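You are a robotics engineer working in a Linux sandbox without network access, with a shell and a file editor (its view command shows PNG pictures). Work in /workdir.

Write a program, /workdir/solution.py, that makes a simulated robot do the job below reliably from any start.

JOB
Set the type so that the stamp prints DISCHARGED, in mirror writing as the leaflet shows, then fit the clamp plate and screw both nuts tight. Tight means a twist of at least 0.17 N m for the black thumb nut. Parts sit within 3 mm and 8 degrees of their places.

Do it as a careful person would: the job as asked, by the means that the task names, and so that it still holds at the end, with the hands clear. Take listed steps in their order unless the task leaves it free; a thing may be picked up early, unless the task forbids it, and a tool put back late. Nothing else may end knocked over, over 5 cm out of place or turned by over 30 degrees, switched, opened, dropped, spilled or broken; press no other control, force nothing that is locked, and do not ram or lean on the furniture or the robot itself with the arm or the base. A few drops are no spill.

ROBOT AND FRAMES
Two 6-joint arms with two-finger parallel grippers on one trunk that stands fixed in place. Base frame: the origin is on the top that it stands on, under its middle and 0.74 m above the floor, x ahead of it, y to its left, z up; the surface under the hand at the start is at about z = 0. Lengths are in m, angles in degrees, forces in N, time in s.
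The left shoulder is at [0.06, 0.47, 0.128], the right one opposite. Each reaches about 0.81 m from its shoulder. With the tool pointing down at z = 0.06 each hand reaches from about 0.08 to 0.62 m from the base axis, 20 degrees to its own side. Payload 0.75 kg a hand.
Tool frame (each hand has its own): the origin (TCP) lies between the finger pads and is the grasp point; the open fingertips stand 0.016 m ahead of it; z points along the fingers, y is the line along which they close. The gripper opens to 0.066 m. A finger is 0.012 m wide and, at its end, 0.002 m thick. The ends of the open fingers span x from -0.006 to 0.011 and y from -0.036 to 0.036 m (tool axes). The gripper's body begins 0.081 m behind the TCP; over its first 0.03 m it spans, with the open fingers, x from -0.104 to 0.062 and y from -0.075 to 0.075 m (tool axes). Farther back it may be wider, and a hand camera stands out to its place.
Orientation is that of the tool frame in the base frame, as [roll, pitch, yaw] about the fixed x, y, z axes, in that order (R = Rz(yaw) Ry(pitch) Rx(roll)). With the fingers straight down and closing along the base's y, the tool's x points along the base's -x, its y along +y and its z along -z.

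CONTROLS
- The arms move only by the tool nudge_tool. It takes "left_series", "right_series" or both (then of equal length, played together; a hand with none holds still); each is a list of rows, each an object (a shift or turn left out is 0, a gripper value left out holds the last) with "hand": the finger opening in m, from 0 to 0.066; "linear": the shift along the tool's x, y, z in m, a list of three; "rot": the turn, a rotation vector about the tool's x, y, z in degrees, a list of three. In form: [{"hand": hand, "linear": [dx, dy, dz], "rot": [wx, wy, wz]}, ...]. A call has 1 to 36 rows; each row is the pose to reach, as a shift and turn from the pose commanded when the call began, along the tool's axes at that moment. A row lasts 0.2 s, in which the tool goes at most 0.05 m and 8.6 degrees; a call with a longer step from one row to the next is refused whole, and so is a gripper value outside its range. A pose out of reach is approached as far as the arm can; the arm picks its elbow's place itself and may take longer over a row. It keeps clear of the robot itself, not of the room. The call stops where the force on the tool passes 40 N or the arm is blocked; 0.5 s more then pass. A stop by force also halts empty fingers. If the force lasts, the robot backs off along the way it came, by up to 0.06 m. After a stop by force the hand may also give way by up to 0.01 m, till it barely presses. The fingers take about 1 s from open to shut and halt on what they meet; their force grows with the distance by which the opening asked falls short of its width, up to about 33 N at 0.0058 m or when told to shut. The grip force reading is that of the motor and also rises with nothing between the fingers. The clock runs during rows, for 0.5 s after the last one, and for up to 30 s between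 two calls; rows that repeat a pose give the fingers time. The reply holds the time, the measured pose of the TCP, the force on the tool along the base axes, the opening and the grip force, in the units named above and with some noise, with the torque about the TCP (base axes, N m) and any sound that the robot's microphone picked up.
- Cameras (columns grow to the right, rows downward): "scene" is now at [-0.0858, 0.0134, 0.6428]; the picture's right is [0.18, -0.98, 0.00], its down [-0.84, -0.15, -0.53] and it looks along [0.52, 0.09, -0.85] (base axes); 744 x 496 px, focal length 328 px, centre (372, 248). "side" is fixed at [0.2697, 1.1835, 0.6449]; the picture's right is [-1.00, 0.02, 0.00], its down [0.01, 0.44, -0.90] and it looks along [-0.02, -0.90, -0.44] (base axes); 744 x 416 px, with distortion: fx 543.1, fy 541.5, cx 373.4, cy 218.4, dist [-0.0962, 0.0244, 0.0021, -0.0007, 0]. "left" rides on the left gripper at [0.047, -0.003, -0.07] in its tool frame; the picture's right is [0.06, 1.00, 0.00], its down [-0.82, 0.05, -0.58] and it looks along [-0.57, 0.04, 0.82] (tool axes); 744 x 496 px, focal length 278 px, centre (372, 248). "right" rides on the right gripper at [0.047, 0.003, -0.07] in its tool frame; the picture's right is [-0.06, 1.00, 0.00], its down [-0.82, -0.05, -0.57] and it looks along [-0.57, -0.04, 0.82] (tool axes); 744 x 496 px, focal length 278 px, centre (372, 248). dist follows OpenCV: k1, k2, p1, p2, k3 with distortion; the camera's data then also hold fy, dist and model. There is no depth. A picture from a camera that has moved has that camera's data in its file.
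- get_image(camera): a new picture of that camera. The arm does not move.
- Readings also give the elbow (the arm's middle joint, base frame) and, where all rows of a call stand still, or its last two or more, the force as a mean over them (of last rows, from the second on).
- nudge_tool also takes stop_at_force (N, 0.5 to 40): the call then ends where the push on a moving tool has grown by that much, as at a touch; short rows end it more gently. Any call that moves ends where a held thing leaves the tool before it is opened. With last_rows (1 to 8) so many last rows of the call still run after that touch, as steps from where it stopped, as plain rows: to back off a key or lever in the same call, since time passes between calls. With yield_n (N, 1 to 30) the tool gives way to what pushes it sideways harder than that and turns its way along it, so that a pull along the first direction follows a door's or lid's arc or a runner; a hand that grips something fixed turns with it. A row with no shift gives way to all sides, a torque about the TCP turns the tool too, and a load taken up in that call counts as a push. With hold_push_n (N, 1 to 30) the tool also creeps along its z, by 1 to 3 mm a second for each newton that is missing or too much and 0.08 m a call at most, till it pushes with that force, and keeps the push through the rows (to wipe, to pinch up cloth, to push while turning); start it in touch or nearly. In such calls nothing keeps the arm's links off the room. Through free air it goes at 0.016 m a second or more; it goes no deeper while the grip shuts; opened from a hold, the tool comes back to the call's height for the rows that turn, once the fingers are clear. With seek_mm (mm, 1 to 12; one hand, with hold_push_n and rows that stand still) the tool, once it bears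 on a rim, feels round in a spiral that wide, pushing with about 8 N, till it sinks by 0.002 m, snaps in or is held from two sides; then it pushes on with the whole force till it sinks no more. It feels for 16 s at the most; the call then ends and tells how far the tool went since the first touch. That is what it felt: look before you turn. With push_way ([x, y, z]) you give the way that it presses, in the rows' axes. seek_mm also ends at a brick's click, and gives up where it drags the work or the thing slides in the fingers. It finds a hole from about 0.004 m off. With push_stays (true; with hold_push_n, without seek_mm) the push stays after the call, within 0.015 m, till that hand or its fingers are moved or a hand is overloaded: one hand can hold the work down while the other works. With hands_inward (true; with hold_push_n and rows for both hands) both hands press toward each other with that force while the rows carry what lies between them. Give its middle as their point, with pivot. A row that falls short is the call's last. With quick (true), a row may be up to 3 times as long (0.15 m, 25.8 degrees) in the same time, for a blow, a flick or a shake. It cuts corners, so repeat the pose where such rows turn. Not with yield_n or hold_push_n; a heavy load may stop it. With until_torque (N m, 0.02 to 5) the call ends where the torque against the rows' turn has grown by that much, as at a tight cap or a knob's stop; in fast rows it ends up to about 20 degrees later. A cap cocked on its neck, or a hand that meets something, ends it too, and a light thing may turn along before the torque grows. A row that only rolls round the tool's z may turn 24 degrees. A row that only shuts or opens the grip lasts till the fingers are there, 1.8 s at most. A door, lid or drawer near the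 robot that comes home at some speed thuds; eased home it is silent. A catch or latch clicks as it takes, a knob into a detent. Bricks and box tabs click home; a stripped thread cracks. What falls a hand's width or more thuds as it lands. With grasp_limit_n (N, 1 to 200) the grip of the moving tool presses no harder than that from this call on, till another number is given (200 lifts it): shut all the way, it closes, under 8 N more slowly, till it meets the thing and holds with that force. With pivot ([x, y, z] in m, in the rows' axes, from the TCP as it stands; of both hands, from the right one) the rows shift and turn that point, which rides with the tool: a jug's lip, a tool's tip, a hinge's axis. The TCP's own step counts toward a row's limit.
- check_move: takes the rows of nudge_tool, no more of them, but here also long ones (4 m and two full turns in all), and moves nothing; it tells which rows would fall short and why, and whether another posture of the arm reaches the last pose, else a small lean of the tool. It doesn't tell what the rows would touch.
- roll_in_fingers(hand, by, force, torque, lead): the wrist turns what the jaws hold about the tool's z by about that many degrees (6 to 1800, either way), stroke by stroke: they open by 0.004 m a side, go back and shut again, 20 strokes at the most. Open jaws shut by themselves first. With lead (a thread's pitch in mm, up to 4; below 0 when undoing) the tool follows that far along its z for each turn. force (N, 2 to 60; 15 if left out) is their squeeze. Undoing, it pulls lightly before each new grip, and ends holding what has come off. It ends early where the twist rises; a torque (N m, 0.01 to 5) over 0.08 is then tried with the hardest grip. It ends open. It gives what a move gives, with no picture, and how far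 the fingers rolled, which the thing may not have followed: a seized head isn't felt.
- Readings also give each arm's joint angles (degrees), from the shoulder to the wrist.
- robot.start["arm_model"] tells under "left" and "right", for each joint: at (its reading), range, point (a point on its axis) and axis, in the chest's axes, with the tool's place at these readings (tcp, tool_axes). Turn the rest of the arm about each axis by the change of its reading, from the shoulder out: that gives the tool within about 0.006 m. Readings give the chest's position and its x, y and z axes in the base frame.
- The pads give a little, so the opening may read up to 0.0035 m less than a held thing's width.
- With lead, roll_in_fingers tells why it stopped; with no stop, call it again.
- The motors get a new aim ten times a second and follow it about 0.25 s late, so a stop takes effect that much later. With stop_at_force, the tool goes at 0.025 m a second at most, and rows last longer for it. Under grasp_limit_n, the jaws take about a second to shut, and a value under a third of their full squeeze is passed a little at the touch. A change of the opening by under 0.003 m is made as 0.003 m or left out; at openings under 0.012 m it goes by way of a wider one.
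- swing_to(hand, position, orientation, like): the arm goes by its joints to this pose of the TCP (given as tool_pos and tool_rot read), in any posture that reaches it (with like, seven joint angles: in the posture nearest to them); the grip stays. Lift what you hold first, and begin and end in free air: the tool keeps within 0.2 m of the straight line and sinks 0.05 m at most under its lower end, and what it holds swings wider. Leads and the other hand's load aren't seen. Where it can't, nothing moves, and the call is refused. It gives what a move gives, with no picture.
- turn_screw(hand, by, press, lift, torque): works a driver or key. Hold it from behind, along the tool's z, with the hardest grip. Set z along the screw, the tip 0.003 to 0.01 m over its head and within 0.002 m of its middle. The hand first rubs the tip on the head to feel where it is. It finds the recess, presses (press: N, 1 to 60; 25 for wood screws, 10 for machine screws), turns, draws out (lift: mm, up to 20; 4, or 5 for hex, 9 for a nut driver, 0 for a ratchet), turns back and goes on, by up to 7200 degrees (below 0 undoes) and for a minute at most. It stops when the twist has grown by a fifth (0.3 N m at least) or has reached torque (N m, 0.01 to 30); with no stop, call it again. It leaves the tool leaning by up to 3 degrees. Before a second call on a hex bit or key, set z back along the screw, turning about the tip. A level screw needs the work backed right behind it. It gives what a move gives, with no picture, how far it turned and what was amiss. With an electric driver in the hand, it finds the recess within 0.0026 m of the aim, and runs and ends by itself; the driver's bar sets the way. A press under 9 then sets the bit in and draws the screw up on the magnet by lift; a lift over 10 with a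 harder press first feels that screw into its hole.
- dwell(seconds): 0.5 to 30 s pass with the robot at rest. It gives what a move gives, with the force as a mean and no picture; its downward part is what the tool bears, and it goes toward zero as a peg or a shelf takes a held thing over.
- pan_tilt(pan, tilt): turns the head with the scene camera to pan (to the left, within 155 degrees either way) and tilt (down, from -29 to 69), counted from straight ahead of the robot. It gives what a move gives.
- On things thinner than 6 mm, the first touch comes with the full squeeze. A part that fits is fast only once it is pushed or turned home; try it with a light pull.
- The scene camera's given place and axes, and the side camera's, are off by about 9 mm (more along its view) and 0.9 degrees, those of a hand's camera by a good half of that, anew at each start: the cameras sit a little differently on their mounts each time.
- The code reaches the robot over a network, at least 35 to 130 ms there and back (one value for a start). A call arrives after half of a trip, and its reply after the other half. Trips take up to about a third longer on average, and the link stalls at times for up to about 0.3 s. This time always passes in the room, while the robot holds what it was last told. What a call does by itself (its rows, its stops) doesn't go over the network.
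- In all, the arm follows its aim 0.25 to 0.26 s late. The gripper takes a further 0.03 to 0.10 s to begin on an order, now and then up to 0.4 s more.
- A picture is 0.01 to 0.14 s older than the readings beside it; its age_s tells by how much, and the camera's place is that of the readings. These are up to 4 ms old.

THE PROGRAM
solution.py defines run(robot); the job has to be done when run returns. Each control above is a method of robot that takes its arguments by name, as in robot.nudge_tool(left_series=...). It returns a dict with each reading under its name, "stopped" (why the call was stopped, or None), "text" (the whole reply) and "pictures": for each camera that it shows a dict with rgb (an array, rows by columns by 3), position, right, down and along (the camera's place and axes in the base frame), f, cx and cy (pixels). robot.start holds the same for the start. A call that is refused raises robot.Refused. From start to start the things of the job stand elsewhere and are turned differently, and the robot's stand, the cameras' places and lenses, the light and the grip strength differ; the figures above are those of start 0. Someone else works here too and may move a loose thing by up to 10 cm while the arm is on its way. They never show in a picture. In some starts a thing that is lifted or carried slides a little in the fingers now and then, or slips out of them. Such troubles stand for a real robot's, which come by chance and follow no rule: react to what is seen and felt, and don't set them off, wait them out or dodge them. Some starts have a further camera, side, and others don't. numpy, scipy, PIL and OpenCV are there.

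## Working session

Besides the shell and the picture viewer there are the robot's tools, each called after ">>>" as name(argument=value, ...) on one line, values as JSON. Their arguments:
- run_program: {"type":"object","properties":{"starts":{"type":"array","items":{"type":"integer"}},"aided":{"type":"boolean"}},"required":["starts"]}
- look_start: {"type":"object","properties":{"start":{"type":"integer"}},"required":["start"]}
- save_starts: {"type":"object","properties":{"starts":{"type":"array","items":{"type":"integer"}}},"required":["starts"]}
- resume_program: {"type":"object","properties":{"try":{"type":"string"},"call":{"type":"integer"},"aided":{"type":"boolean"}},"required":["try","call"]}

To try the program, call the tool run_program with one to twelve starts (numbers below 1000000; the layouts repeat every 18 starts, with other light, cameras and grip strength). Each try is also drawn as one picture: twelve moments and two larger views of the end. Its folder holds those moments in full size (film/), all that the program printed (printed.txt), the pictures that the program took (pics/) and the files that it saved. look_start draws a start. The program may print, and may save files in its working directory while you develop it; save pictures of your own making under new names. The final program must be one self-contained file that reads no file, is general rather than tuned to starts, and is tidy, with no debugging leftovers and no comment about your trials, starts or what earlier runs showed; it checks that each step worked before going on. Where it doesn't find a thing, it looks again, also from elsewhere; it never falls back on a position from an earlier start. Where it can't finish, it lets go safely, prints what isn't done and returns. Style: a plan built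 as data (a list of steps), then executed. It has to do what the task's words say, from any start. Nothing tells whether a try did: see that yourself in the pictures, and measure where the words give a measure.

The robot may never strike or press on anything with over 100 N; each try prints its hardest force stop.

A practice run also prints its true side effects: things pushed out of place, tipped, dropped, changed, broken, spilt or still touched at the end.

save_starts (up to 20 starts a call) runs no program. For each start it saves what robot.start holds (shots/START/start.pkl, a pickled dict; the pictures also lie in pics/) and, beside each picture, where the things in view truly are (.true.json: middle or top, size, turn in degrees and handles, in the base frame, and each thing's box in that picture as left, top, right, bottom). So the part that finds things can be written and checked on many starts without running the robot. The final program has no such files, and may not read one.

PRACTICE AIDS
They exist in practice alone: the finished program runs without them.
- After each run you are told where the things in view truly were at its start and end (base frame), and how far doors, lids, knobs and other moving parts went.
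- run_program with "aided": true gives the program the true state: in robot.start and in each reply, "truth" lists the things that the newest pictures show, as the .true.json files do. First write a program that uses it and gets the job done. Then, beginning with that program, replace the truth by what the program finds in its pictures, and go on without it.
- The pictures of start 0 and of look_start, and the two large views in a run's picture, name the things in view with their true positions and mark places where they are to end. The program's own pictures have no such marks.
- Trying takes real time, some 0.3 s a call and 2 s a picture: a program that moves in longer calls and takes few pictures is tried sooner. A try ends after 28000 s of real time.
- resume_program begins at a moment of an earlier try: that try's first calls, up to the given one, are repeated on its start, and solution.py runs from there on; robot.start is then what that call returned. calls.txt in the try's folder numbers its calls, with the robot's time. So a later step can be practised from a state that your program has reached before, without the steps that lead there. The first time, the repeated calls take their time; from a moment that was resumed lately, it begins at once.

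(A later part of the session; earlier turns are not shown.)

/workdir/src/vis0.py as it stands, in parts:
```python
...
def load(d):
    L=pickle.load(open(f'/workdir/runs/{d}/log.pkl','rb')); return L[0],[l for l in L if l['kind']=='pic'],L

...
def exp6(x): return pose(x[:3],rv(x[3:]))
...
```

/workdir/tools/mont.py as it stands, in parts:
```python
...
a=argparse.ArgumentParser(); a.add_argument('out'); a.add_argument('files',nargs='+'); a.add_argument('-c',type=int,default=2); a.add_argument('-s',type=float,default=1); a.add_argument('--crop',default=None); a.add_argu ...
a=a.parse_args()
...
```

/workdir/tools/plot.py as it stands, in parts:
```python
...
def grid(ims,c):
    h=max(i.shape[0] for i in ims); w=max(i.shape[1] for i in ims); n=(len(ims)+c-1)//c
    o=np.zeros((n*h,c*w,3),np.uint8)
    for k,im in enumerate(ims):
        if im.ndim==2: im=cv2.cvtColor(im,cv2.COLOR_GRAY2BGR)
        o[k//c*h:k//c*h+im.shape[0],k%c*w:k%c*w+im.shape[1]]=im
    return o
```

```bash
cd /workdir; cat /tmp/kf2.py; echo ------; cat /tmp/fing.py; echo -----; cat /tmp/poses.py; echo ----; cat /tmp/l.py; python /tmp/l.py
```

```text
import sys,time,json; sys.path[:0]=['tools','src']
from vis0 import *
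np.set_printoptions(precision=2,suppress=True,linewidth=190)
P={**pickle.load(open('/tmp/p1.pkl','rb')),**pickle.load(open('/tmp/p2.pkl','rb'))}
def feats(K,q,X0):
    T,Jm=K.fk(q,True); r=np.hypot(*(T[:2,3]-K.pt[0][:2])); e=.3059*np.sin(q[1]+.197); R=T[:3,:3]
    F={}
    F['off']=Jm*.03
    c=R@X0[:3,3]; Rc=R@X0[:3,:3]
    F['mount']=np.block([[Rc*.006,np.cross(c,Rc.T).T*.01],[np.zeros((3,3)),Rc*.01]])
    F['grav']=Jm[:,1:3]*[r-.4,r-e-.25]*.05
    b=T[:3,3]-K.pt[1]
    F['base']=np.block([[np.eye(3)*.004,np.cross(np.eye(3),b).T*.005],[np.zeros((3,3)),np.eye(3)*.005]])
    rad=np.r_[b[:2],0]/r; w=T[:3,3]-R[:,2]*.2; el=K.pt[1]+rad*e+[0,0,.3059*np.cos(q[1]+.197)]
    F['len']=np.vstack([np.c_[el-K.pt[1],w-el,R[:,2]*.2]*.01,np.zeros((3,3))])
    F['gain']=Jm*(q-[.9,.3,1.5,0,1.3,0])*.01
    F['ecc']=np.c_[Jm*np.sin(q),Jm*np.cos(q)]*.005
    F['ecc2']=np.c_[Jm*np.sin(2*q),Jm*np.cos(2*q)]*.003
    return F
sets=[['off','mount'],['off','mount','grav'],['off','mount','base'],['off','mount','len'],['off','mount','gain'],['off','mount','ecc'],['off','mount','base','grav'],['off','mount','base','len'],['off','mount','base','grav','len'],['off','mount','base','grav','len','gain','ecc','ecc2']]
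tot={i:[] for i in range(len(sets))}
for d,res in P.items():
    h,_,_=load(d)
    for hand in('left','right'):
        K=Kin(h['start'],hand); R=[r for r in res if r['h']==hand and r['H'] is not None and r['score']>.5]
        Hs=pose(h['H']); X0=inv(K.fk(R[0]['q']))@Hs@R[0]['C0']
        Y=[];Fs=[];W=[]
        for r in R:
            A=Hs@r['C0']@inv(X0); B=Hs@r['C']@inv(X0)
            Y.append(np.r_[B[:3,3]-A[:3,3],Rot.from_matrix(B[:3,:3]@A[:3,:3].T).as_rotvec()]); Fs.append(feats(K,r['q'],X0))
            M=Fs[-1]['mount']/([.006]*3+[.01]*3); W.append(np.linalg.cholesky(inv(M@inv(r['H']+np.eye(6))@M.T+np.diag([.0003**2]*3+[.002**2]*3))).T)
        Y=np.array(Y);W=np.array(W)
        for k,s in enumerate(sets):
            F=np.array([np.hstack([f[n] for n in s]) for f in Fs]); w=np.ones(len(R))
            for it in range(8):
                A=(W@F*w[:,None,None]).reshape(-1,F.shape[2]); b=((W@Y[...,None])[...,0]*w[:,None]).ravel()
                x=np.linalg.solve(A.T@A+np.eye(F.shape[2]),A.T@b); e=Y-F@x; w=1/np.sqrt(1+((W@e[...,None])**2).sum((1,2))/12)
            tot[k].append(e*[1e3,1e3,1e3,57.3,57.3,57.3])
            if k==8: print(d,hand,'mount',x[6:9]*6,'base',x[12:15]*4,x[15:18]*.286,'grav',x[18:20]*2.86,'len%',x[20:])
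for k,s in enumerate(sets): print(s,np.median(abs(np.vstack(tot[k])),0)*1.48)
------
import sys; sys.path[:0]=['tools','src']
src=open('/tmp/kf2.py').read().split('sets=')[0]; exec(src)
from scipy.optimize import least_squares
from plot import grid
data=[]
for d,res in P.items():
    h,L,_=load(d)
    for hand in('left','right'):
        K=Kin(h['start'],hand); R=[r for r in res if r['h']==hand and r['H'] is not None and r['score']>.5]
        Hs=pose(h['H']); X0=inv(K.fk(R[0]['q']))@Hs@R[0]['C0']
        Y=[];Fs=[];W=[]
        for r in R:
            A=Hs@r['C0']@inv(X0); B=Hs@r['C']@inv(X0)
            Y.append(np.r_[B[:3,3]-A[:3,3],Rot.from_matrix(B[:3,:3]@A[:3,:3].T).as_rotvec()]); Fs.append(feats(K,r['q'],X0))
            M=Fs[-1]['mount']/([.006]*3+[.01]*3); W.append(np.linalg.cholesky(inv(M@inv(r['H']+np.eye(6))@M.T+np.diag([.0005**2]*3+[.003**2]*3))).T)
        Y=np.array(Y);W=np.array(W)
        F=np.array([np.hstack([f[n] for n in ('mount','off','base')]) for f in Fs]); w=np.ones(len(R))
        for it in range(8):
            A=(W@F*w[:,None,None]).reshape(-1,F.shape[2]); b=((W@Y[...,None])[...,0]*w[:,None]).ravel()
            Cv=inv(A.T@A+np.eye(F.shape[2])); x=Cv@A.T@b; e=Y-F@x; w=1/np.sqrt(1+((W@e[...,None])**2).sum((1,2))/12)
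        sc=np.array([.006]*3+[.01]*3); m=x[:6]*sc; Cm=Cv[:6,:6]*np.outer(sc,sc)
        # silhouettes: per opening, a bright composite shows the fingers as the darkest part
        obs=[]
        for wv in sorted({l['w'] for l in L if l['h']==hand}):
            ims=np.array([l['pic']['rgb'] for l in L if l['h']==hand and l['w']==wv],np.float32)
            if len(ims)<4: continue
            obs.append((wv,Pic(dict(L[0]['pic'],rgb=np.median(ims,0).astype(np.uint8)))))
        data.append(dict(d=d,hand=hand,X0=X0,m=m,Cm=Cm,obs=obs))
        print(d,hand,X0[:3,3]*1e3,m[:3]*1e3,np.sqrt(np.diag(Cm))[:3]*1e3,[o[0] for o in obs])
def model(p,w):
    n,f,a,c=np.r_[p[0:3]],np.r_[p[3:6]],np.r_[p[6:8],-.02],np.r_[p[8:10],-.045]
    Pn=[];Tn=[]
    for s in(1,-1):
        for u,v,k in((n,a,16),(n,f,8),(f,c,24)):
            t=np.linspace(.12,.88,k)[:,None] if k==8 else np.linspace(.04,1,k)[:,None]; Q=u+(v-u)*t; Q[:,1]+=w/2; Pn.append(Q*[1,s,1]); Tn.append(np.tile((v-u)*[1,s,1],(k,1)))
    return np.vstack(Pn),np.vstack(Tn)
D=data[2]; X=D['X0']@exp6(D['m']); f=277.8
def hit(u,v,y):
    d=X[:3,:3]@[(u-371.5)/f,(v-247.5)/f,1]; return X[:3,3]+d*(y-X[1,3])/d[1]
print(hit(274,171,-.033),hit(279,204,-.033),hit(490,183,.033),hit(481,211,.033),hit(160,470,-.033),hit(580,470,.033))
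n,fa=hit(274,171,-.033),hit(279,204,-.033)
best=[]
for yy in np.arange(.005,.04,.002): best.append((yy,hit(50,215,-.033-yy),hit(200,220,-.0083-yy)))
for b in best: print(b[0].round(3),b[1]*1e3,b[2]*1e3)
pickle.dump(data,open('/tmp/fing.pkl','wb'))
-----
import sys,time,json; sys.path[:0]=['tools','src']
from vis0 import *
S=Solid(*board_boxes(G)); out={}
for d in sys.argv[2:]:
    h,L,A=load(d); res=[]; last={}
    for l in A:
        if l['kind']=='move': last[l['h']]=l
        if l['kind']!='pic': continue
        pic=Pic(l['pic'],l['w']); C=pic.C.copy(); C[:3,3]-=h['H']
        C1,q,H=lock(S,pic,C)
        res.append(dict(h=l['h'],tag=l['tag'],q=l['q'],qc=l['qc'],dq=last[l['h']]['q']-last[l['h']]['q0'],C0=C,C=C1,score=q,H=H,T=l['T']))
    out[d]=res
pickle.dump(out,open(sys.argv[1],'wb'))
----
import json,glob,pickle
for s in range(18):
    th={}
    for c in ['scene','left','right','side']:
        try: d=json.load(open(f'shots/{s}/pics/000_{c}.true.json'))
        except: continue
        for t in d['things']:
            th[(t['name'],tuple(t['centre']))]=t
    st=pickle.load(open(f'shots/{s}/start.pkl','rb'))
    print('== start',s,list(st['pictures']),st['left_tool_pos'],st['right_tool_pos'],st['head pan, tilt'], st['pictures']['scene']['position'],st['pictures']['scene']['f'],st['pictures']['left']['f'],st['pictures']['right']['f'], st['arm_model']['left']['point'][1],st['arm_model']['right']['point'][1])
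    for t in th.values():
        print('  ',t['name'].replace('letter ','').replace(' slug',''),t['centre'],t['yaw'],t['tilt'] or '', t['size'] if 'slug' not in t['name'] and 'nut' not in t['name'] else '')
== start 0 ['scene', 'right', 'left', 'side'] [0.3356, 0.1116, 0.2618] [0.3172, -0.155, 0.2633] [10.3, 58.2] [-0.0858  0.0134  0.6428] 327.5 277.8 277.8 [0.06, 0.47, 0.0] [0.06, -0.47, 0.0]
   d [0.355, -0.239, 0.025] 127.0  
   i [0.2, 0.381, 0.006] -85.0 90 
   s [0.183, -0.283, 0.025] -138.0  
   c [0.404, 0.284, 0.025] 98.0  
   h [0.345, 0.239, 0.025] 152.0  
   a [0.279, -0.251, 0.025] -109.0  
   r [0.404, 0.333, 0.025] -109.0  
   g [0.205, 0.008, 0.025] 62.0  
   e [0.352, 0.288, 0.025] -56.0  
   d [0.415, -0.291, 0.025] 41.0  
   brass clamp plate [0.395, 0.025, 0.021] -90.0  [0.22, 0.038, 0.005]
   black thumb nut [0.292, 0.167, 0.016] -3.0  
   black thumb nut [0.247, -0.114, 0.016] -168.0  
   stamp holder [0.285, 0.025, 0.053] -90.0  [0.224, 0.042, 0.083]
   n [0.33, -0.155, 0.025] -90.0  
   stamp board [0.305, 0.025, 0.032] -90.0  [0.66, 0.27, 0.064]
== start 1 ['scene', 'right', 'left', 'side'] [0.3345, 0.1148, 0.2623] [0.2882, -0.2052, 0.291] [11.7, 52.9] [-0.0798  0.0167  0.6501] 301.7 277.8 277.8 [0.06, 0.47, 0.0] [0.06, -0.47, 0.0]
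   d [0.337, -0.27, 0.025] 136.0  
   i [0.209, 0.335, 0.01] -7.0 99 
   s [0.337, -0.323, 0.025] -105.0  
   c [0.141, 0.343, 0.006] -130.0 90 
   h [0.226, 0.122, 0.025] -45.0  
   a [0.423, -0.285, 0.006] 170.0 90 
   r [0.335, 0.229, 0.025] 125.0  
   g [0.187, -0.006, 0.025] 87.0  
   e [0.335, 0.303, 0.025] -85.0  
   d [0.354, -0.35, 0.025] 98.0  
   brass clamp plate [0.345, -0.025, 0.021] -90.0  [0.22, 0.038, 0.005]
   black thumb nut [0.347, 0.118, 0.016] -168.0  
   black thumb nut [0.287, -0.12, 0.016] 48.0  
   stamp holder [0.235, -0.025, 0.053] -90.0  [0.224, 0.042, 0.083]
   n [0.28, -0.205, 0.025] -90.0  
   stamp leaflet [0.495, -0.025, 0.133] -90.0  [0.42, 0.193, 0.265]
== start 2 ['scene', 'right', 'left', 'side'] [0.3216, 0.1457, 0.2628] [0.3038, -0.1793, 0.2635] [-0.2, 60.1] [-8.700e-02 -4.000e-04  6.405e-01] 311.9 277.8 277.8 [0.06, 0.47, 0.0] [0.06, -0.47, 0.0]
   d [0.163, -0.24, 0.025] -175.0  
   i [0.278, 0.3, 0.025] 131.0  
   s [0.159, -0.297, 0.025] -159.0  
   c [0.28, 0.26, 0.025] -100.0  
   h [0.119, -0.023, 0.025] -126.0  
   a [0.257, -0.266, 0.025] 46.0  
   r [0.312, 0.342, 0.025] 176.0  
   g [0.132, -0.085, 0.025] 73.0  
   e [0.087, 0.297, 0.025] 57.0  
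   d [0.088, -0.273, 0.025] -175.0  
   brass clamp plate [0.295, 0.025, 0.021] -90.0  [0.22, 0.038, 0.005]
   black thumb nut [0.116, 0.089, 0.016] -71.0  
   black thumb nut [0.261, -0.194, 0.016] -158.0  
   stamp leaflet [0.445, 0.025, 0.133] -90.0  [0.42, 0.193, 0.265]
   n [0.23, -0.155, 0.025] -90.0  
   stamp holder [0.185, 0.025, 0.053] -90.0  [0.224, 0.042, 0.083]
== start 3 ['scene', 'right', 'left', 'side'] [0.2831, 0.0561, 0.2627] [0.3133, -0.1627, 0.2632] [-4.3, 60.1] [-0.0873 -0.0054  0.6404] 305.1 277.8 277.8 [0.06, 0.47, 0.0] [0.06, -0.47, 0.0]
   d [0.333, -0.331, 0.025] 39.0  
   i [0.332, 0.241, 0.025] -12.0  
   s [0.381, -0.321, 0.025] 125.0  
   c [0.344, 0.299, 0.025] 40.0  
   h [0.313, 0.119, 0.025] 76.0  
   a [0.364, -0.255, 0.025] -145.0  
   r [0.246, 0.265, 0.025] -70.0  
   g [0.29, -0.053, 0.025] -17.0  
   e [0.21, 0.294, 0.025] 50.0  
   d [0.317, -0.269, 0.025] -91.0  
   brass clamp plate [0.345, -0.025, 0.021] -90.0  [0.22, 0.038, 0.005]
   black thumb nut [0.169, 0.036, 0.016] 69.0  
   black thumb nut [0.321, -0.171, 0.016] 142.0  
   stamp holder [0.235, -0.025, 0.053] -90.0  [0.224, 0.042, 0.083]
   n [0.28, -0.205, 0.025] -90.0  
   stamp board [0.255, -0.025, 0.032] -90.0  [0.66, 0.27, 0.064]
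== start 4 ['scene', 'right', 'left', 'side'] [0.3175, 0.1563, 0.2879] [0.2743, -0.088, 0.2901] [5.9, 58.3] [-0.0851  0.0078  0.6427] 354.2 277.8 277.8 [0.06, 0.47, 0.0] [0.06, -0.47, 0.0]
   d [0.432, -0.203, 0.025] -160.0  
   i [0.459, 0.329, 0.025] 18.0  
   s [0.436, -0.29, 0.01] -173.0 99 
   c [0.251, 0.403, 0.025] 135.0  
   h [0.449, 0.209, 0.025] 116.0  
   a [0.408, -0.148, 0.025] -80.0  
   r [0.524, 0.349, 0.006] -84.0 90 
   g [0.42, -0.074, 0.025] 52.0  
   e [0.337, 0.347, 0.025] 147.0  
   d [0.198, -0.288, 0.006] 96.0 90 
   brass clamp plate [0.445, 0.075, 0.021] -90.0  [0.22, 0.038, 0.005]
   black thumb nut [0.39, -0.003, 0.016] -96.0  
   black thumb nut [0.337, -0.108, 0.016] -112.0  
   stamp holder [0.335, 0.075, 0.053] -90.0  [0.224, 0.042, 0.083]
   t [0.28, 0.255, 0.025] -90.0  
   n [0.38, -0.105, 0.025] -90.0  
== start 5 ['scene', 'right', 'left', 'side'] [0.2868, 0.0308, 0.2615] [0.3748, -0.3082, 0.2639] [2.4, 56.9] [-0.083   0.0033  0.6445] 334.2 277.8 277.8 [0.06, 0.47, 0.0] [0.06, -0.47, 0.0]
   d [0.147, -0.291, 0.025] 88.0  
   i [0.175, 0.247, 0.025] 101.0  
   s [0.33, -0.307, 0.025] 36.0  
   c [0.163, 0.289, 0.025] 134.0  
   h [0.145, 0.113, 0.025] 138.0  
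   a [0.245, -0.383, 0.006] 135.0 90 
   r [0.102, 0.258, 0.025] 29.0  
   g [0.125, -0.046, 0.025] -43.0  
   e [0.305, 0.286, 0.025] -80.0  
   d [0.282, -0.308, 0.025] 109.0  
   brass clamp plate [0.295, -0.025, 0.021] -90.0  [0.22, 0.038, 0.005]
   black thumb nut [0.254, 0.186, 0.016] 16.0  
   black thumb nut [0.3, -0.215, 0.016] -90.0  
   stamp holder [0.185, -0.025, 0.053] -90.0  [0.224, 0.042, 0.083]
   stamp leaflet [0.445, -0.025, 0.133] -90.0  [0.42, 0.193, 0.265]
   stamp board [0.205, -0.025, 0.032] -90.0  [0.66, 0.27, 0.064]
== start 6 ['scene', 'right', 'left', 'side'] [0.3404, 0.0949, 0.2621] [0.3126, -0.164, 0.2629] [2.0, 50.5] [-0.0754  0.0028  0.6537] 280.1 277.8 277.8 [0.06, 0.47, 0.0] [0.06, -0.47, 0.0]
   d [0.183, -0.284, 0.025] -7.0  
   i [0.251, 0.29, 0.025] 89.0  
   s [0.235, -0.261, 0.025] 116.0  
   c [0.358, 0.218, 0.025] -4.0  
   h [0.288, -0.024, 0.025] 149.0  
   a [0.37, -0.304, 0.025] -121.0  
   r [0.409, 0.277, 0.006] 146.0 90 
   g [0.181, -0.071, 0.025] 75.0  
   e [0.325, 0.294, 0.025] 62.0  
   d [0.387, -0.27, 0.025] -73.0  
   brass clamp plate [0.345, -0.025, 0.021] -90.0  [0.22, 0.038, 0.005]
   black thumb nut [0.173, 0.12, 0.016] -91.0  
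   black thumb nut [0.286, -0.166, 0.016] 27.0  
   n [0.28, -0.205, 0.025] -90.0  
   stamp holder [0.235, -0.025, 0.053] -90.0  [0.224, 0.042, 0.083]
   stamp leaflet [0.495, -0.025, 0.133] -90.0  [0.42, 0.193, 0.265]
== start 7 ['scene', 'right', 'left', 'side'] [0.3305, 0.1244, 0.2624] [0.3118, -0.1659, 0.2629] [0.1, 64.8] [-9.370e-02  1.000e-04  6.347e-01] 327.3 277.8 277.8 [0.06, 0.47, 0.0] [0.06, -0.47, 0.0]
   d [0.152, -0.334, 0.006] 127.0 90 
   i [0.306, 0.326, 0.025] 24.0  
   s [0.288, -0.261, 0.025] -102.0  
   c [0.18, 0.286, 0.025] -158.0  
   h [0.124, 0.026, 0.025] 77.0  
   a [0.094, -0.286, 0.025] -128.0  
   r [0.265, 0.294, 0.025] -56.0  
   g [0.115, -0.06, 0.025] -100.0  
   e [0.227, 0.345, 0.025] -167.0  
   d [0.093, -0.24, 0.025] -109.0  
   brass clamp plate [0.295, 0.025, 0.021] -90.0  [0.22, 0.038, 0.005]
   black thumb nut [0.176, 0.214, 0.016] -161.0  
   black thumb nut [0.139, -0.121, 0.016] 179.0  
   stamp leaflet [0.445, 0.025, 0.133] -90.0  [0.42, 0.193, 0.265]
   n [0.23, -0.155, 0.025] -90.0  
   stamp holder [0.185, 0.025, 0.053] -90.0  [0.224, 0.042, 0.083]
== start 8 ['scene', 'right', 'left', 'side'] [0.3239, 0.1416, 0.2629] [0.2612, -0.1222, 0.2972] [10.5, 63.4] [-0.0917  0.0126  0.6342] 289.1 277.8 277.8 [0.06, 0.47, 0.0] [0.06, -0.47, 0.0]
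   d [0.406, -0.253, 0.01] 163.0 99 
   i [0.244, 0.325, 0.006] -59.0 90 
   s [0.322, -0.278, 0.025] -165.0  
   c [0.177, 0.296, 0.016] -104.0 90 
   h [0.261, 0.125, 0.025] -104.0  
   a [0.353, -0.293, 0.025] 24.0  
   r [0.34, 0.229, 0.025] 34.0  
   g [0.336, -0.16, 0.025] -124.0  
   e [0.249, 0.201, 0.025] -34.0  
   d [0.229, -0.272, 0.025] -91.0  
   brass clamp plate [0.345, -0.025, 0.021] -90.0  [0.22, 0.038, 0.005]
   black thumb nut [0.159, 0.09, 0.016] -117.0  
   black thumb nut [0.297, -0.023, 0.016] -153.0  
   stamp holder [0.235, -0.025, 0.053] -90.0  [0.224, 0.042, 0.083]
   t [0.18, 0.155, 0.025] -90.0  
   n [0.28, -0.205, 0.025] -90.0  
== start 9 ['scene', 'right', 'left', 'side'] [0.3116, 0.1683, 0.2905] [0.2668, -0.1079, 0.2902] [8.0, 53.1] [-0.0791  0.0113  0.6498] 308.0 277.8 277.8 [0.06, 0.47, 0.0] [0.06, -0.47, 0.0]
   d [0.274, -0.197, 0.025] -101.0  
   i [0.107, 0.289, 0.025] 129.0  
   s [0.188, -0.242, 0.025] -45.0  
   c [0.308, 0.354, 0.025] 2.0  
   h [0.255, 0.111, 0.025] -170.0  
   a [0.166, -0.199, 0.025] 60.0  
   r [0.284, 0.306, 0.025] 19.0  
   g [0.141, -0.06, 0.025] -172.0  
   e [0.19, 0.273, 0.025] 47.0  
   d [0.274, -0.237, 0.025] 0.0  
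   brass clamp plate [0.295, 0.025, 0.021] -90.0  [0.22, 0.038, 0.005]
   black thumb nut [0.232, 0.242, 0.016] 161.0  
   black thumb nut [0.312, -0.119, 0.016] -24.0  
   n [0.23, -0.155, 0.025] -90.0  
   stamp holder [0.185, 0.025, 0.053] -90.0  [0.224, 0.042, 0.083]
   stamp leaflet [0.445, 0.025, 0.133] -90.0  [0.42, 0.193, 0.265]
== start 10 ['scene', 'right', 'left', 'side'] [0.3412, 0.0907, 0.262] [0.3176, -0.1537, 0.2632] [2.4, 62.7] [-0.0907  0.003   0.6371] 379.6 277.8 277.8 [0.06, 0.47, 0.0] [0.06, -0.47, 0.0]
   d [0.313, -0.232, 0.025] -56.0  
   i [0.268, 0.249, 0.025] 0.0  
   s [0.248, -0.291, 0.025] 111.0  
   c [0.185, 0.284, 0.025] -58.0  
   h [0.123, 0.058, 0.025] -78.0  
   a [0.32, -0.339, 0.006] -128.0 90 
   r [0.165, 0.247, 0.025] -116.0  
   g [0.135, -0.087, 0.025] 26.0  
   e [0.298, 0.333, 0.025] 9.0  
   d [0.336, -0.272, 0.025] -4.0  
   brass clamp plate [0.295, 0.025, 0.021] -90.0  [0.22, 0.038, 0.005]
   black thumb nut [0.238, 0.087, 0.016] -167.0  
   black thumb nut [0.274, -0.138, 0.016] -124.0  
   stamp leaflet [0.447, 0.009, 0.133] -90.0  [0.42, 0.193, 0.265]
   n [0.23, -0.155, 0.025] -90.0  
   stamp holder [0.185, 0.025, 0.053] -90.0  [0.224, 0.042, 0.083]
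== start 11 ['scene', 'right', 'left', 'side'] [0.3964, 0.468, 0.2988] [0.3103, -0.281, 0.306] [-12.3, 63.6] [-0.0935 -0.0146  0.636 ] 287.2 277.8 277.8 [0.06, 0.47, 0.0] [0.06, -0.47, 0.0]
   d [0.281, -0.38, 0.006] -107.0 90 
   i [0.278, 0.262, 0.025] -151.0  
   s [0.162, -0.269, 0.025] 59.0  
   c [0.183, 0.221, 0.025] -153.0  
   h [0.168, 0.153, 0.025] -112.0  
   a [0.285, -0.297, 0.025] 107.0  
   r [0.123, 0.295, 0.025] -54.0  
   g [0.139, -0.138, 0.025] 169.0  
   e [0.174, 0.322, 0.006] 142.0 90 
   d [0.189, -0.341, 0.025] -167.0  
   brass clamp plate [0.295, -0.025, 0.021] -90.0  [0.22, 0.038, 0.005]
   black thumb nut [0.26, 0.186, 0.016] 115.0  
   black thumb nut [0.11, -0.094, 0.016] 174.0  
   n [0.23, -0.205, 0.025] -90.0  
   stamp leaflet [0.445, -0.025, 0.133] -90.0  [0.42, 0.193, 0.265]
   stamp holder [0.185, -0.025, 0.053] -90.0  [0.224, 0.042, 0.083]
== start 12 ['scene', 'right', 'left', 'side'] [0.3247, 0.1395, 0.2631] [0.3207, -0.1462, 0.263] [-0.5, 60.1] [-8.720e-02 -6.000e-04  6.403e-01] 338.8 277.8 277.8 [0.06, 0.47, 0.0] [0.06, -0.47, 0.0]
   d [0.367, -0.319, 0.025] 131.0  
   i [0.288, 0.295, 0.025] 135.0  
   s [0.202, -0.298, 0.025] 82.0  
   c [0.2, 0.293, 0.025] -111.0  
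   h [0.284, -0.009, 0.025] -90.0  
   a [0.262, -0.4, 0.006] -135.0 90 
   r [0.162, 0.287, 0.025] -141.0  
   g [0.234, -0.18, 0.025] 70.0  
   e [0.357, 0.263, 0.025] -76.0  
   d [0.345, -0.351, 0.025] 93.0  
   brass clamp plate [0.345, -0.025, 0.021] -90.0  [0.22, 0.038, 0.005]
   black thumb nut [0.338, 0.193, 0.016] -15.0  
   black thumb nut [0.3, 0.099, 0.016] -82.0  
   n [0.28, -0.205, 0.025] -90.0  
   stamp holder [0.235, -0.025, 0.053] -90.0  [0.224, 0.042, 0.083]
   stamp leaflet [0.495, -0.025, 0.133] -90.0  [0.42, 0.193, 0.265]
== start 13 ['scene', 'right', 'left', 'side'] [0.3236, 0.1423, 0.2624] [0.3418, -0.0824, 0.2615] [1.0, 63.7] [-0.0921  0.0012  0.6359] 373.7 277.8 277.8 [0.06, 0.47, 0.0] [0.06, -0.47, 0.0]
   d [0.301, -0.207, 0.025] -147.0  
   i [0.23, 0.344, 0.025] -74.0  
   s [0.264, -0.331, 0.006] 131.0 90 
   c [0.273, 0.333, 0.025] 29.0  
   h [0.258, 0.223, 0.025] -70.0  
   a [0.326, -0.242, 0.025] -106.0  
   r [0.367, 0.324, 0.006] -150.0 90 
   g [0.11, -0.177, 0.025] 170.0  
   e [0.127, 0.351, 0.025] -178.0  
   d [0.156, -0.295, 0.025] 96.0  
   brass clamp plate [0.295, 0.025, 0.021] -90.0  [0.22, 0.038, 0.005]
   black thumb nut [0.111, 0.031, 0.016] 101.0  
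   black thumb nut [0.247, -0.051, 0.016] 21.0  
   stamp leaflet [0.445, 0.025, 0.133] -90.0  [0.42, 0.193, 0.265]
   stamp holder [0.185, 0.025, 0.053] -90.0  [0.224, 0.042, 0.083]
   n [0.23, -0.155, 0.025] -90.0  
== start 14 ['scene', 'right', 'left', 'side'] [0.2842, 0.0469, 0.2615] [0.3389, -0.2442, 0.2639] [-10.6, 56.3] [-0.0835 -0.0144  0.6454] 285.7 277.8 277.8 [0.06, 0.47, 0.0] [0.06, -0.47, 0.0]
   d [0.36, -0.31, 0.025] 77.0  
   i [0.238, 0.233, 0.025] -2.0  
   s [0.336, -0.384, 0.006] 155.0 90 
   c [0.181, 0.242, 0.025] 40.0  
   h [0.296, -0.074, 0.025] 75.0  
   a [0.272, -0.294, 0.025] 83.0  
   r [0.337, 0.286, 0.025] -102.0  
   g [0.19, -0.18, 0.025] -179.0  
   e [0.24, 0.301, 0.025] 26.0  
   d [0.308, -0.318, 0.025] -128.0  
   brass clamp plate [0.345, -0.025, 0.021] -90.0  [0.22, 0.038, 0.005]
   black thumb nut [0.287, 0.083, 0.016] 149.0  
   black thumb nut [0.357, -0.176, 0.016] -73.0  
   stamp holder [0.235, -0.025, 0.053] -90.0  [0.224, 0.042, 0.083]
   n [0.28, -0.205, 0.025] -90.0  
   stamp board [0.255, -0.025, 0.032] -90.0  [0.66, 0.27, 0.064]
== start 15 ['scene', 'right', 'left', 'side'] [0.3392, 0.1004, 0.2624] [0.2952, -0.1948, 0.2855] [-14.2, 53.5] [-0.0811 -0.02    0.6493] 280.0 277.8 277.8 [0.06, 0.47, 0.0] [0.06, -0.47, 0.0]
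   d [0.207, -0.31, 0.025] -92.0  
   i [0.194, 0.234, 0.025] 81.0  
   s [0.222, -0.265, 0.025] -81.0  
   c [0.285, 0.237, 0.025] -105.0  
   h [0.193, 0.112, 0.025] 129.0  
   a [0.21, -0.344, 0.025] 56.0  
   r [0.348, 0.271, 0.025] -138.0  
   g [0.175, -0.077, 0.025] 10.0  
   e [0.215, 0.332, 0.006] 68.0 90 
   d [0.349, -0.32, 0.025] 81.0  
   brass clamp plate [0.345, -0.025, 0.021] -90.0  [0.22, 0.038, 0.005]
   black thumb nut [0.165, 0.072, 0.016] 163.0  
   black thumb nut [0.18, -0.183, 0.016] -131.0  
   stamp holder [0.235, -0.025, 0.053] -90.0  [0.224, 0.042, 0.083]
   n [0.28, -0.205, 0.025] -90.0  
   stamp leaflet [0.495, -0.025, 0.133] -90.0  [0.42, 0.193, 0.265]
== start 16 ['scene', 'right', 'left', 'side'] [0.3251, 0.1394, 0.2632] [0.3249, -0.1373, 0.2627] [6.7, 61.1] [-0.089   0.0083  0.639 ] 373.5 277.8 277.8 [0.06, 0.47, 0.0] [0.06, -0.47, 0.0]
   d [0.323, -0.202, 0.025] 52.0  
   i [0.149, 0.354, 0.025] 133.0  
   s [0.264, -0.276, 0.025] -159.0  
   c [0.261, 0.38, 0.006] -59.0 90 
   h [0.194, 0.211, 0.025] 149.0  
   a [0.205, -0.275, 0.025] -135.0  
   r [0.135, 0.291, 0.025] 39.0  
   g [0.219, 0.166, 0.025] -76.0  
   e [0.089, 0.317, 0.025] -61.0  
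   d [0.109, -0.25, 0.025] -3.0  
   brass clamp plate [0.295, 0.025, 0.021] -90.0  [0.22, 0.038, 0.005]
   black thumb nut [0.126, 0.141, 0.016] -118.0  
   black thumb nut [0.179, -0.121, 0.016] 101.0  
   stamp leaflet [0.445, 0.025, 0.133] -90.0  [0.42, 0.193, 0.265]
   n [0.23, -0.155, 0.025] -90.0  
   stamp holder [0.185, 0.025, 0.053] -90.0  [0.224, 0.042, 0.083]
== start 17 ['scene', 'right', 'left', 'side'] [0.2832, 0.0546, 0.2622] [0.3022, -0.1825, 0.2637] [0.9, 60.1] [-0.087   0.0011  0.6404] 297.2 277.8 277.8 [0.06, 0.47, 0.0] [0.06, -0.47, 0.0]
   d [0.228, -0.27, 0.025] -76.0  
   i [0.139, 0.255, 0.025] -34.0  
   s [0.362, -0.301, 0.025] -92.0  
   c [0.231, 0.255, 0.025] 155.0  
   h [0.293, 0.012, 0.025] -148.0  
   a [0.389, -0.272, 0.025] 122.0  
   r [0.333, 0.297, 0.025] 40.0  
   g [0.291, -0.134, 0.025] 11.0  
   e [0.235, 0.327, 0.006] 81.0 90 
   d [0.213, -0.311, 0.025] 134.0  
   brass clamp plate [0.345, -0.025, 0.021] -90.0  [0.22, 0.038, 0.005]
   black thumb nut [0.253, 0.123, 0.016] 113.0  
   black thumb nut [0.34, -0.244, 0.016] -112.0  
   stamp holder [0.235, -0.025, 0.053] -90.0  [0.224, 0.042, 0.083]
   n [0.28, -0.205, 0.025] -90.0  
   stamp board [0.255, -0.025, 0.032] -90.0  [0.66, 0.27, 0.064]
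```

View /workdir/start0/pics/000_scene.png

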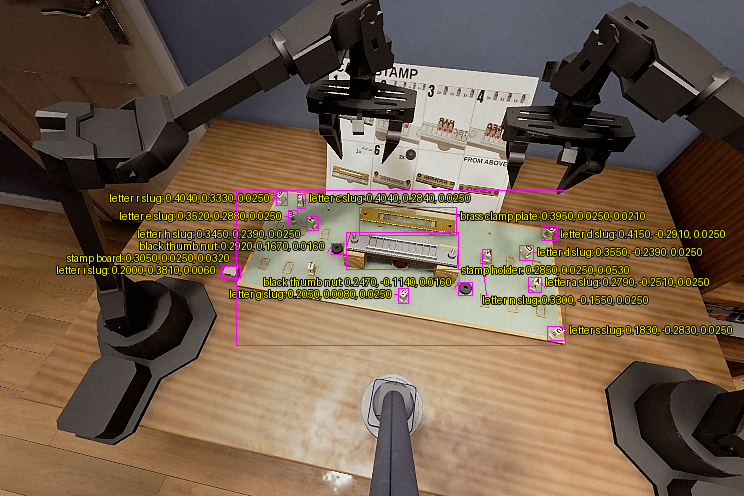

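```bash
cd /workdir; cat tools/mont.py tools/plot.py; cat > /tmp/t.py <<'E'
import sys; sys.path[:0]=['tools','src']
from vis0 import *
from plot import grid
h,L,A=load('007_start0')
for i,l in enumerate(L): print(i,l['h'][0],l['tag'],l['w'],end=' | ')
ims=[L[i]['pic']['rgb'][...,::-1] for i in (1,13,14,21,22,17)]
cv2.imwrite('v/a.png',np.vstack([np.hstack(ims[i:i+2]) for i in (0,2,4)]))
E
python /tmp/t.py
```

```text
import sys,cv2,numpy as np,argparse
a=argparse.ArgumentParser(); a.add_argument('out'); a.add_argument('files',nargs='+'); a.add_argument('-c',type=int,default=2); a.add_argument('-s',type=float,default=1); a.add_argument('--crop',default=None); a.add_argument('--flip',action='store_true')
a=a.parse_args()
ims=[]
for f in a.files:
    im=cv2.imread(f)
    if a.crop:
        x0,y0,x1,y1=map(int,a.crop.split(',')); im=im[y0:y1,x0:x1]
    if a.flip: im=im[::-1,::-1]
    im=cv2.resize(im,None,fx=a.s,fy=a.s,interpolation=cv2.INTER_CUBIC if a.s>1 else cv2.INTER_AREA)
    cv2.putText(im,f.split('/')[-1][:-4],(3,14),0,0.5,(255,0,255),1)
    ims.append(im)
h=max(i.shape[0] for i in ims); w=max(i.shape[1] for i in ims)
n=(len(ims)+a.c-1)//a.c
o=np.zeros((n*h,a.c*w,3),np.uint8)
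for k,im in enumerate(ims): o[k//a.c*h:k//a.c*h+im.shape[0],k%a.c*w:k%a.c*w+im.shape[1]]=im
cv2.imwrite(a.out,o)
import cv2,numpy as np
COL=[(0,0,255),(0,160,0),(255,0,0),(0,160,220),(200,0,200),(160,160,0),(0,0,0)]
def panel(series,title='',w=480,h=220,xy=False):
    im=np.full((h,w,3),255,np.uint8)
    S=[(np.arange(len(s)),np.array(s,float)) if not xy else (np.array(s[0],float),np.array(s[1],float)) for s in series]
    x0=min(s[0].min() for s in S);x1=max(s[0].max() for s in S);y0=min(s[1].min() for s in S);y1=max(s[1].max() for s in S)
    X=lambda x:(50+(x-x0)/(x1-x0+1e-12)*(w-60)); Y=lambda y:(h-15-(y-y0)/(y1-y0+1e-12)*(h-35))
    for y in np.linspace(y0,y1,5):
        cv2.line(im,(50,int(Y(y))),(w,int(Y(y))),(220,220,220)); cv2.putText(im,'%.3g'%y,(1,int(Y(y))+4),0,.38,(0,0,0))
    cv2.putText(im,'%.3g'%x0,(50,h-2),0,.38,(0,0,0));cv2.putText(im,'%.3g'%x1,(w-40,h-2),0,.38,(0,0,0))
    for k,(x,y) in enumerate(S):
        P=np.c_[X(x),Y(y)].astype(np.int32)
        if xy!='dots': cv2.polylines(im,[P],False,COL[k%7],1,cv2.LINE_AA)
        for p in P: cv2.circle(im,tuple(map(int,p)),2,COL[k%7],-1)
    cv2.putText(im,title,(55,12),0,.45,(0,0,0))
    return im
def grid(ims,c):
    h=max(i.shape[0] for i in ims); w=max(i.shape[1] for i in ims); n=(len(ims)+c-1)//c
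    o=np.zeros((n*h,c*w,3),np.uint8)
    for k,im in enumerate(ims):
        if im.ndim==2: im=cv2.cvtColor(im,cv2.COLOR_GRAY2BGR)
        o[k//c*h:k//c*h+im.shape[0],k%c*w:k%c*w+im.shape[1]]=im
    return o
0 l survey 0.066 | 1 l survey 0.066 | 2 l survey 0.066 | 3 l survey 0.066 | 4 l survey 0.066 | 5 l survey 0.066 | 6 l survey 0.066 | 7 l survey 0.066 | 8 l survey 0.066 | 9 l survey 0.066 | 10 l survey 0.066 | 11 l holder 0.0174 | 12 l holder 0.0174 | 13 l holder 0.0174 | 14 l holder 0.0174 | 15 l holder 0.0174 | 16 l holder 0.0174 | 17 l stud 0.0264 | 18 l stud 0.0264 | 19 l survey 0.0344 | 20 l high letter c slug 0.0344 | 21 l low letter c slug 0.0344 | 22 l high letter h slug 0.0344 | 23 l low letter h slug 0.0344 | 24 l high letter r slug 0.0344 | 25 l low letter r slug 0.0344 | 26 l high letter e slug 0.0344 | 27 l low letter e slug 0.0344 | 28 l high letter t slug 0.0344 | 29 l low letter t slug 0.0344 | 30 l shut 0.0 | 31 r survey 0.066 | 32 r survey 0.066 | 33 r survey 0.066 | 34 r survey 0.066 | 35 r survey 0.066 | 36 r survey 0.066 | 37 r survey 0.066 | 38 r survey 0.066 | 39 r survey 0.066 | 40 r survey 0.066 | 41 r survey 0.066 | 42 r holder 0.0168 | 43 r holder 0.0168 | 44 r holder 0.0168 | 45 r holder 0.0168 | 46 r holder 0.0168 | 47 r holder 0.0168 | 48 r stud 0.0258 | 49 r stud 0.0258 | 50 r survey 0.0338 | 51 r high letter d slug 0.0338 | 52 r low letter d slug 0.0338 | 53 r high letter s slug 0.0338 | 54 r low letter s slug 0.0338 | 55 r high letter a slug 0.0338 | 56 r low letter a slug 0.0338 | 57 r high letter d slug 0.0338 | 58 r low letter d slug 0.0338 | 59 r high letter n slug 0.0338 | 60 r low letter n slug 0.0338 | 61 r shut 0.0 | 
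```

View /workdir/v/a.png

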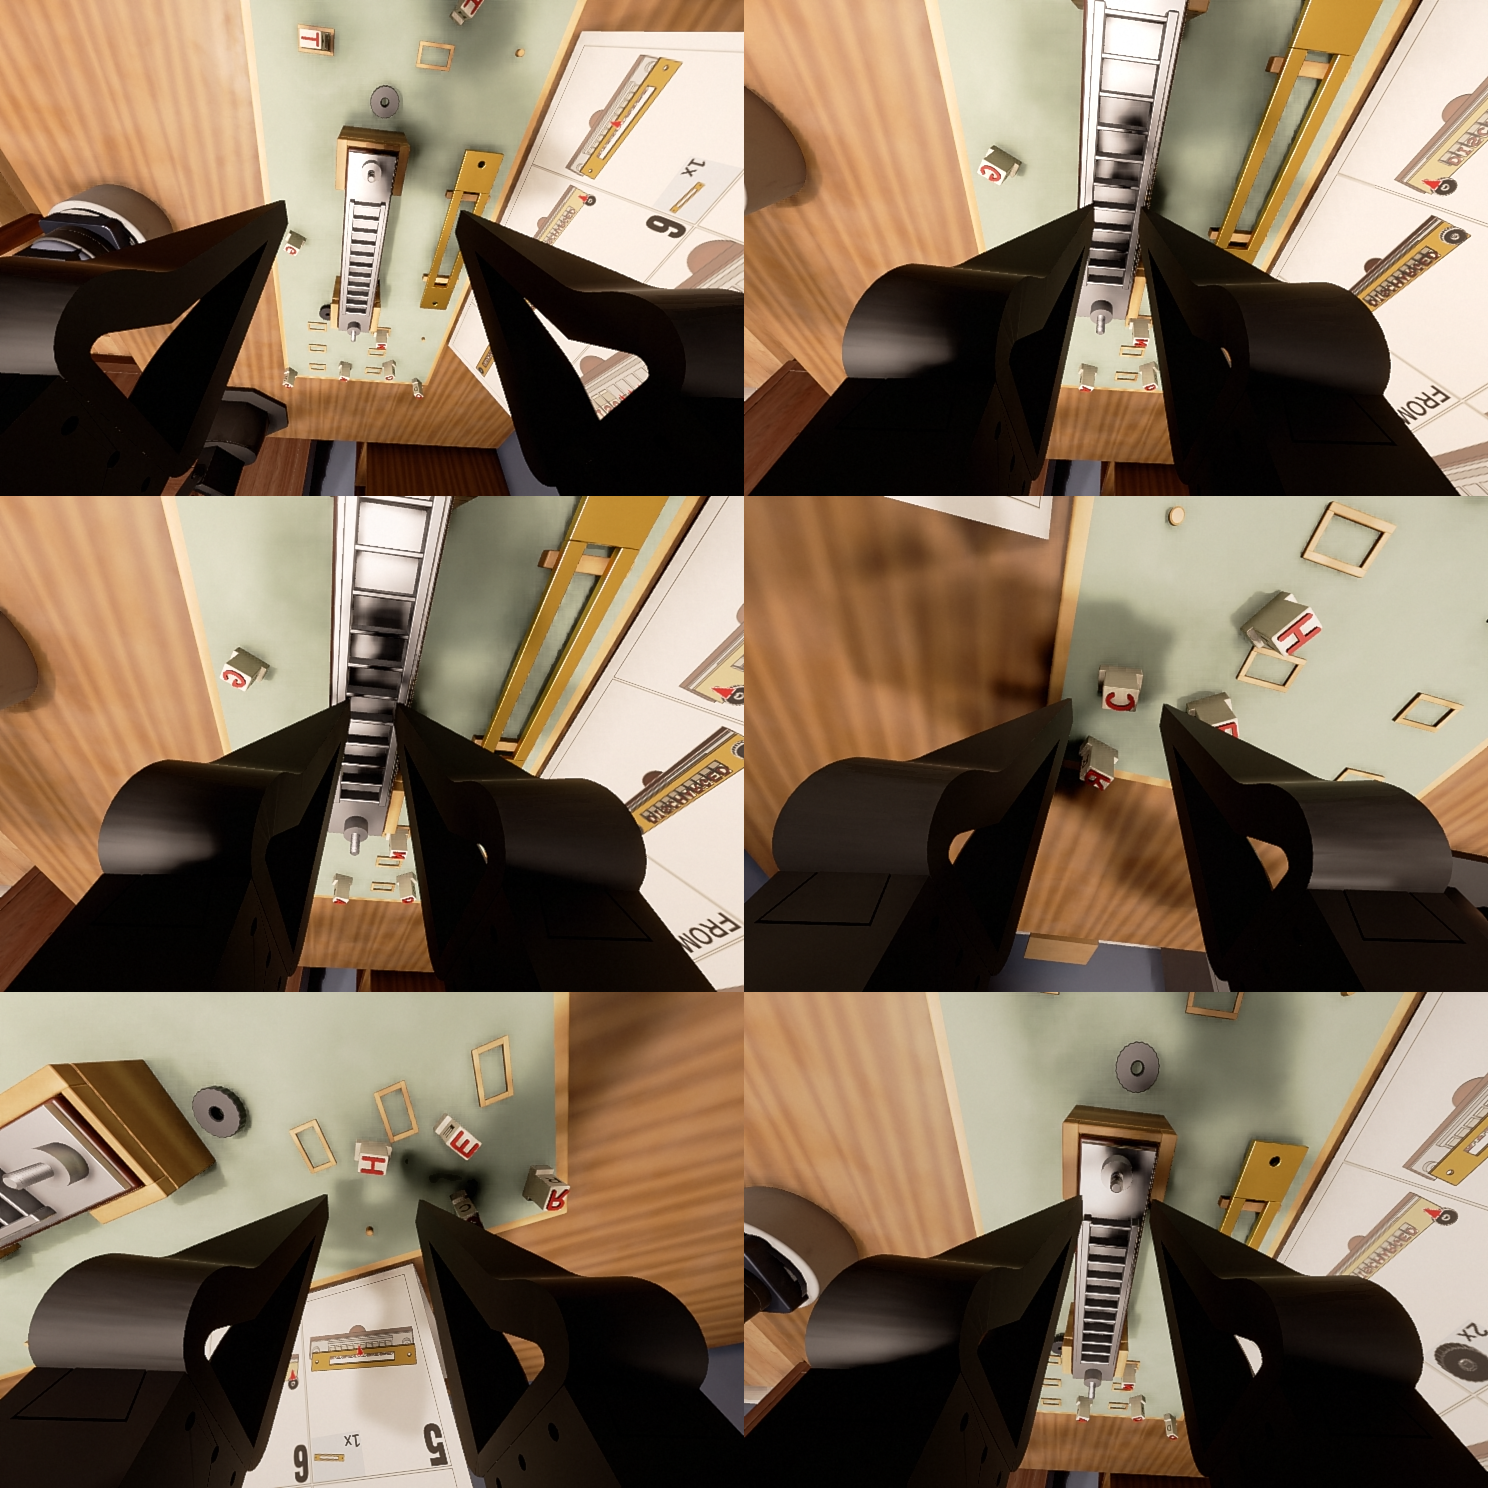

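```bash
cd /workdir; cat > /tmp/t.py <<'E'
import sys; sys.path[:0]=['tools','src']
from vis0 import *
np.set_printoptions(precision=1,suppress=True,linewidth=190)
data=pickle.load(open('/tmp/fing.pkl','rb'))
for D in data: print(D['d'],D['hand'],(D['X0']@exp6(D['m']))[:3,3]*1e3,[o[0] for o in D['obs']])
D=data[2]; X=D['X0']@exp6(D['m']); f=277.8
def hit(u,v,y):
    d=X[:3,:3]@[(u-371.5)/f,(v-247.5)/f,1]; return (X[:3,3]+d*(y-X[1,3])/d[1])*1e3
print(hit(274,171,-.033),hit(279,204,-.033),hit(490,183,.033),hit(481,211,.033),hit(160,470,-.033),hit(580,470,.033))
ims=[]
for w,p in D['obs']:
    im=(255*(p.rgb[...,::-1]/255.)**.5).astype(np.uint8)[150:496,100:650]
    ims.append(cv2.resize(im,None,fx=1.4,fy=1.4))
from plot import grid
cv2.imwrite('v/a.png',grid(ims,2))
E
python /tmp/t.py
```

```text
007_start0 left [ 55.8  -3.5 -77.4] [0.0174, 0.0344, 0.066]
007_start0 right [ 45.    1.6 -67.5] [0.0168, 0.0338, 0.066]
007_start4 left [ 40.3  -4.3 -69. ] [0.0166, 0.0336, 0.066]
007_start4 right [ 49.    5.1 -66.1] [0.0166, 0.0336, 0.066]
006_start10 left [ 46.7  -4.7 -71.3] [0.0175, 0.0343, 0.0659]
006_start10 right [ 44.4   1.  -65.3] [0.0175, 0.0335, 0.0659]
007_start11 left [ 48.   -3.1 -75.8] [0.0174, 0.0344, 0.0659]
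007_start11 right [ 44.6  -0.7 -70.3] [0.0172, 0.0342, 0.0659]
[  8.8 -33.   12.9] [ -2.3 -33.   12.9] [ 9.2 33.  12.2] [-0.5 33.  12.2] [-12.1 -33.  -54.8] [-14.2  33.  -52.6]
```

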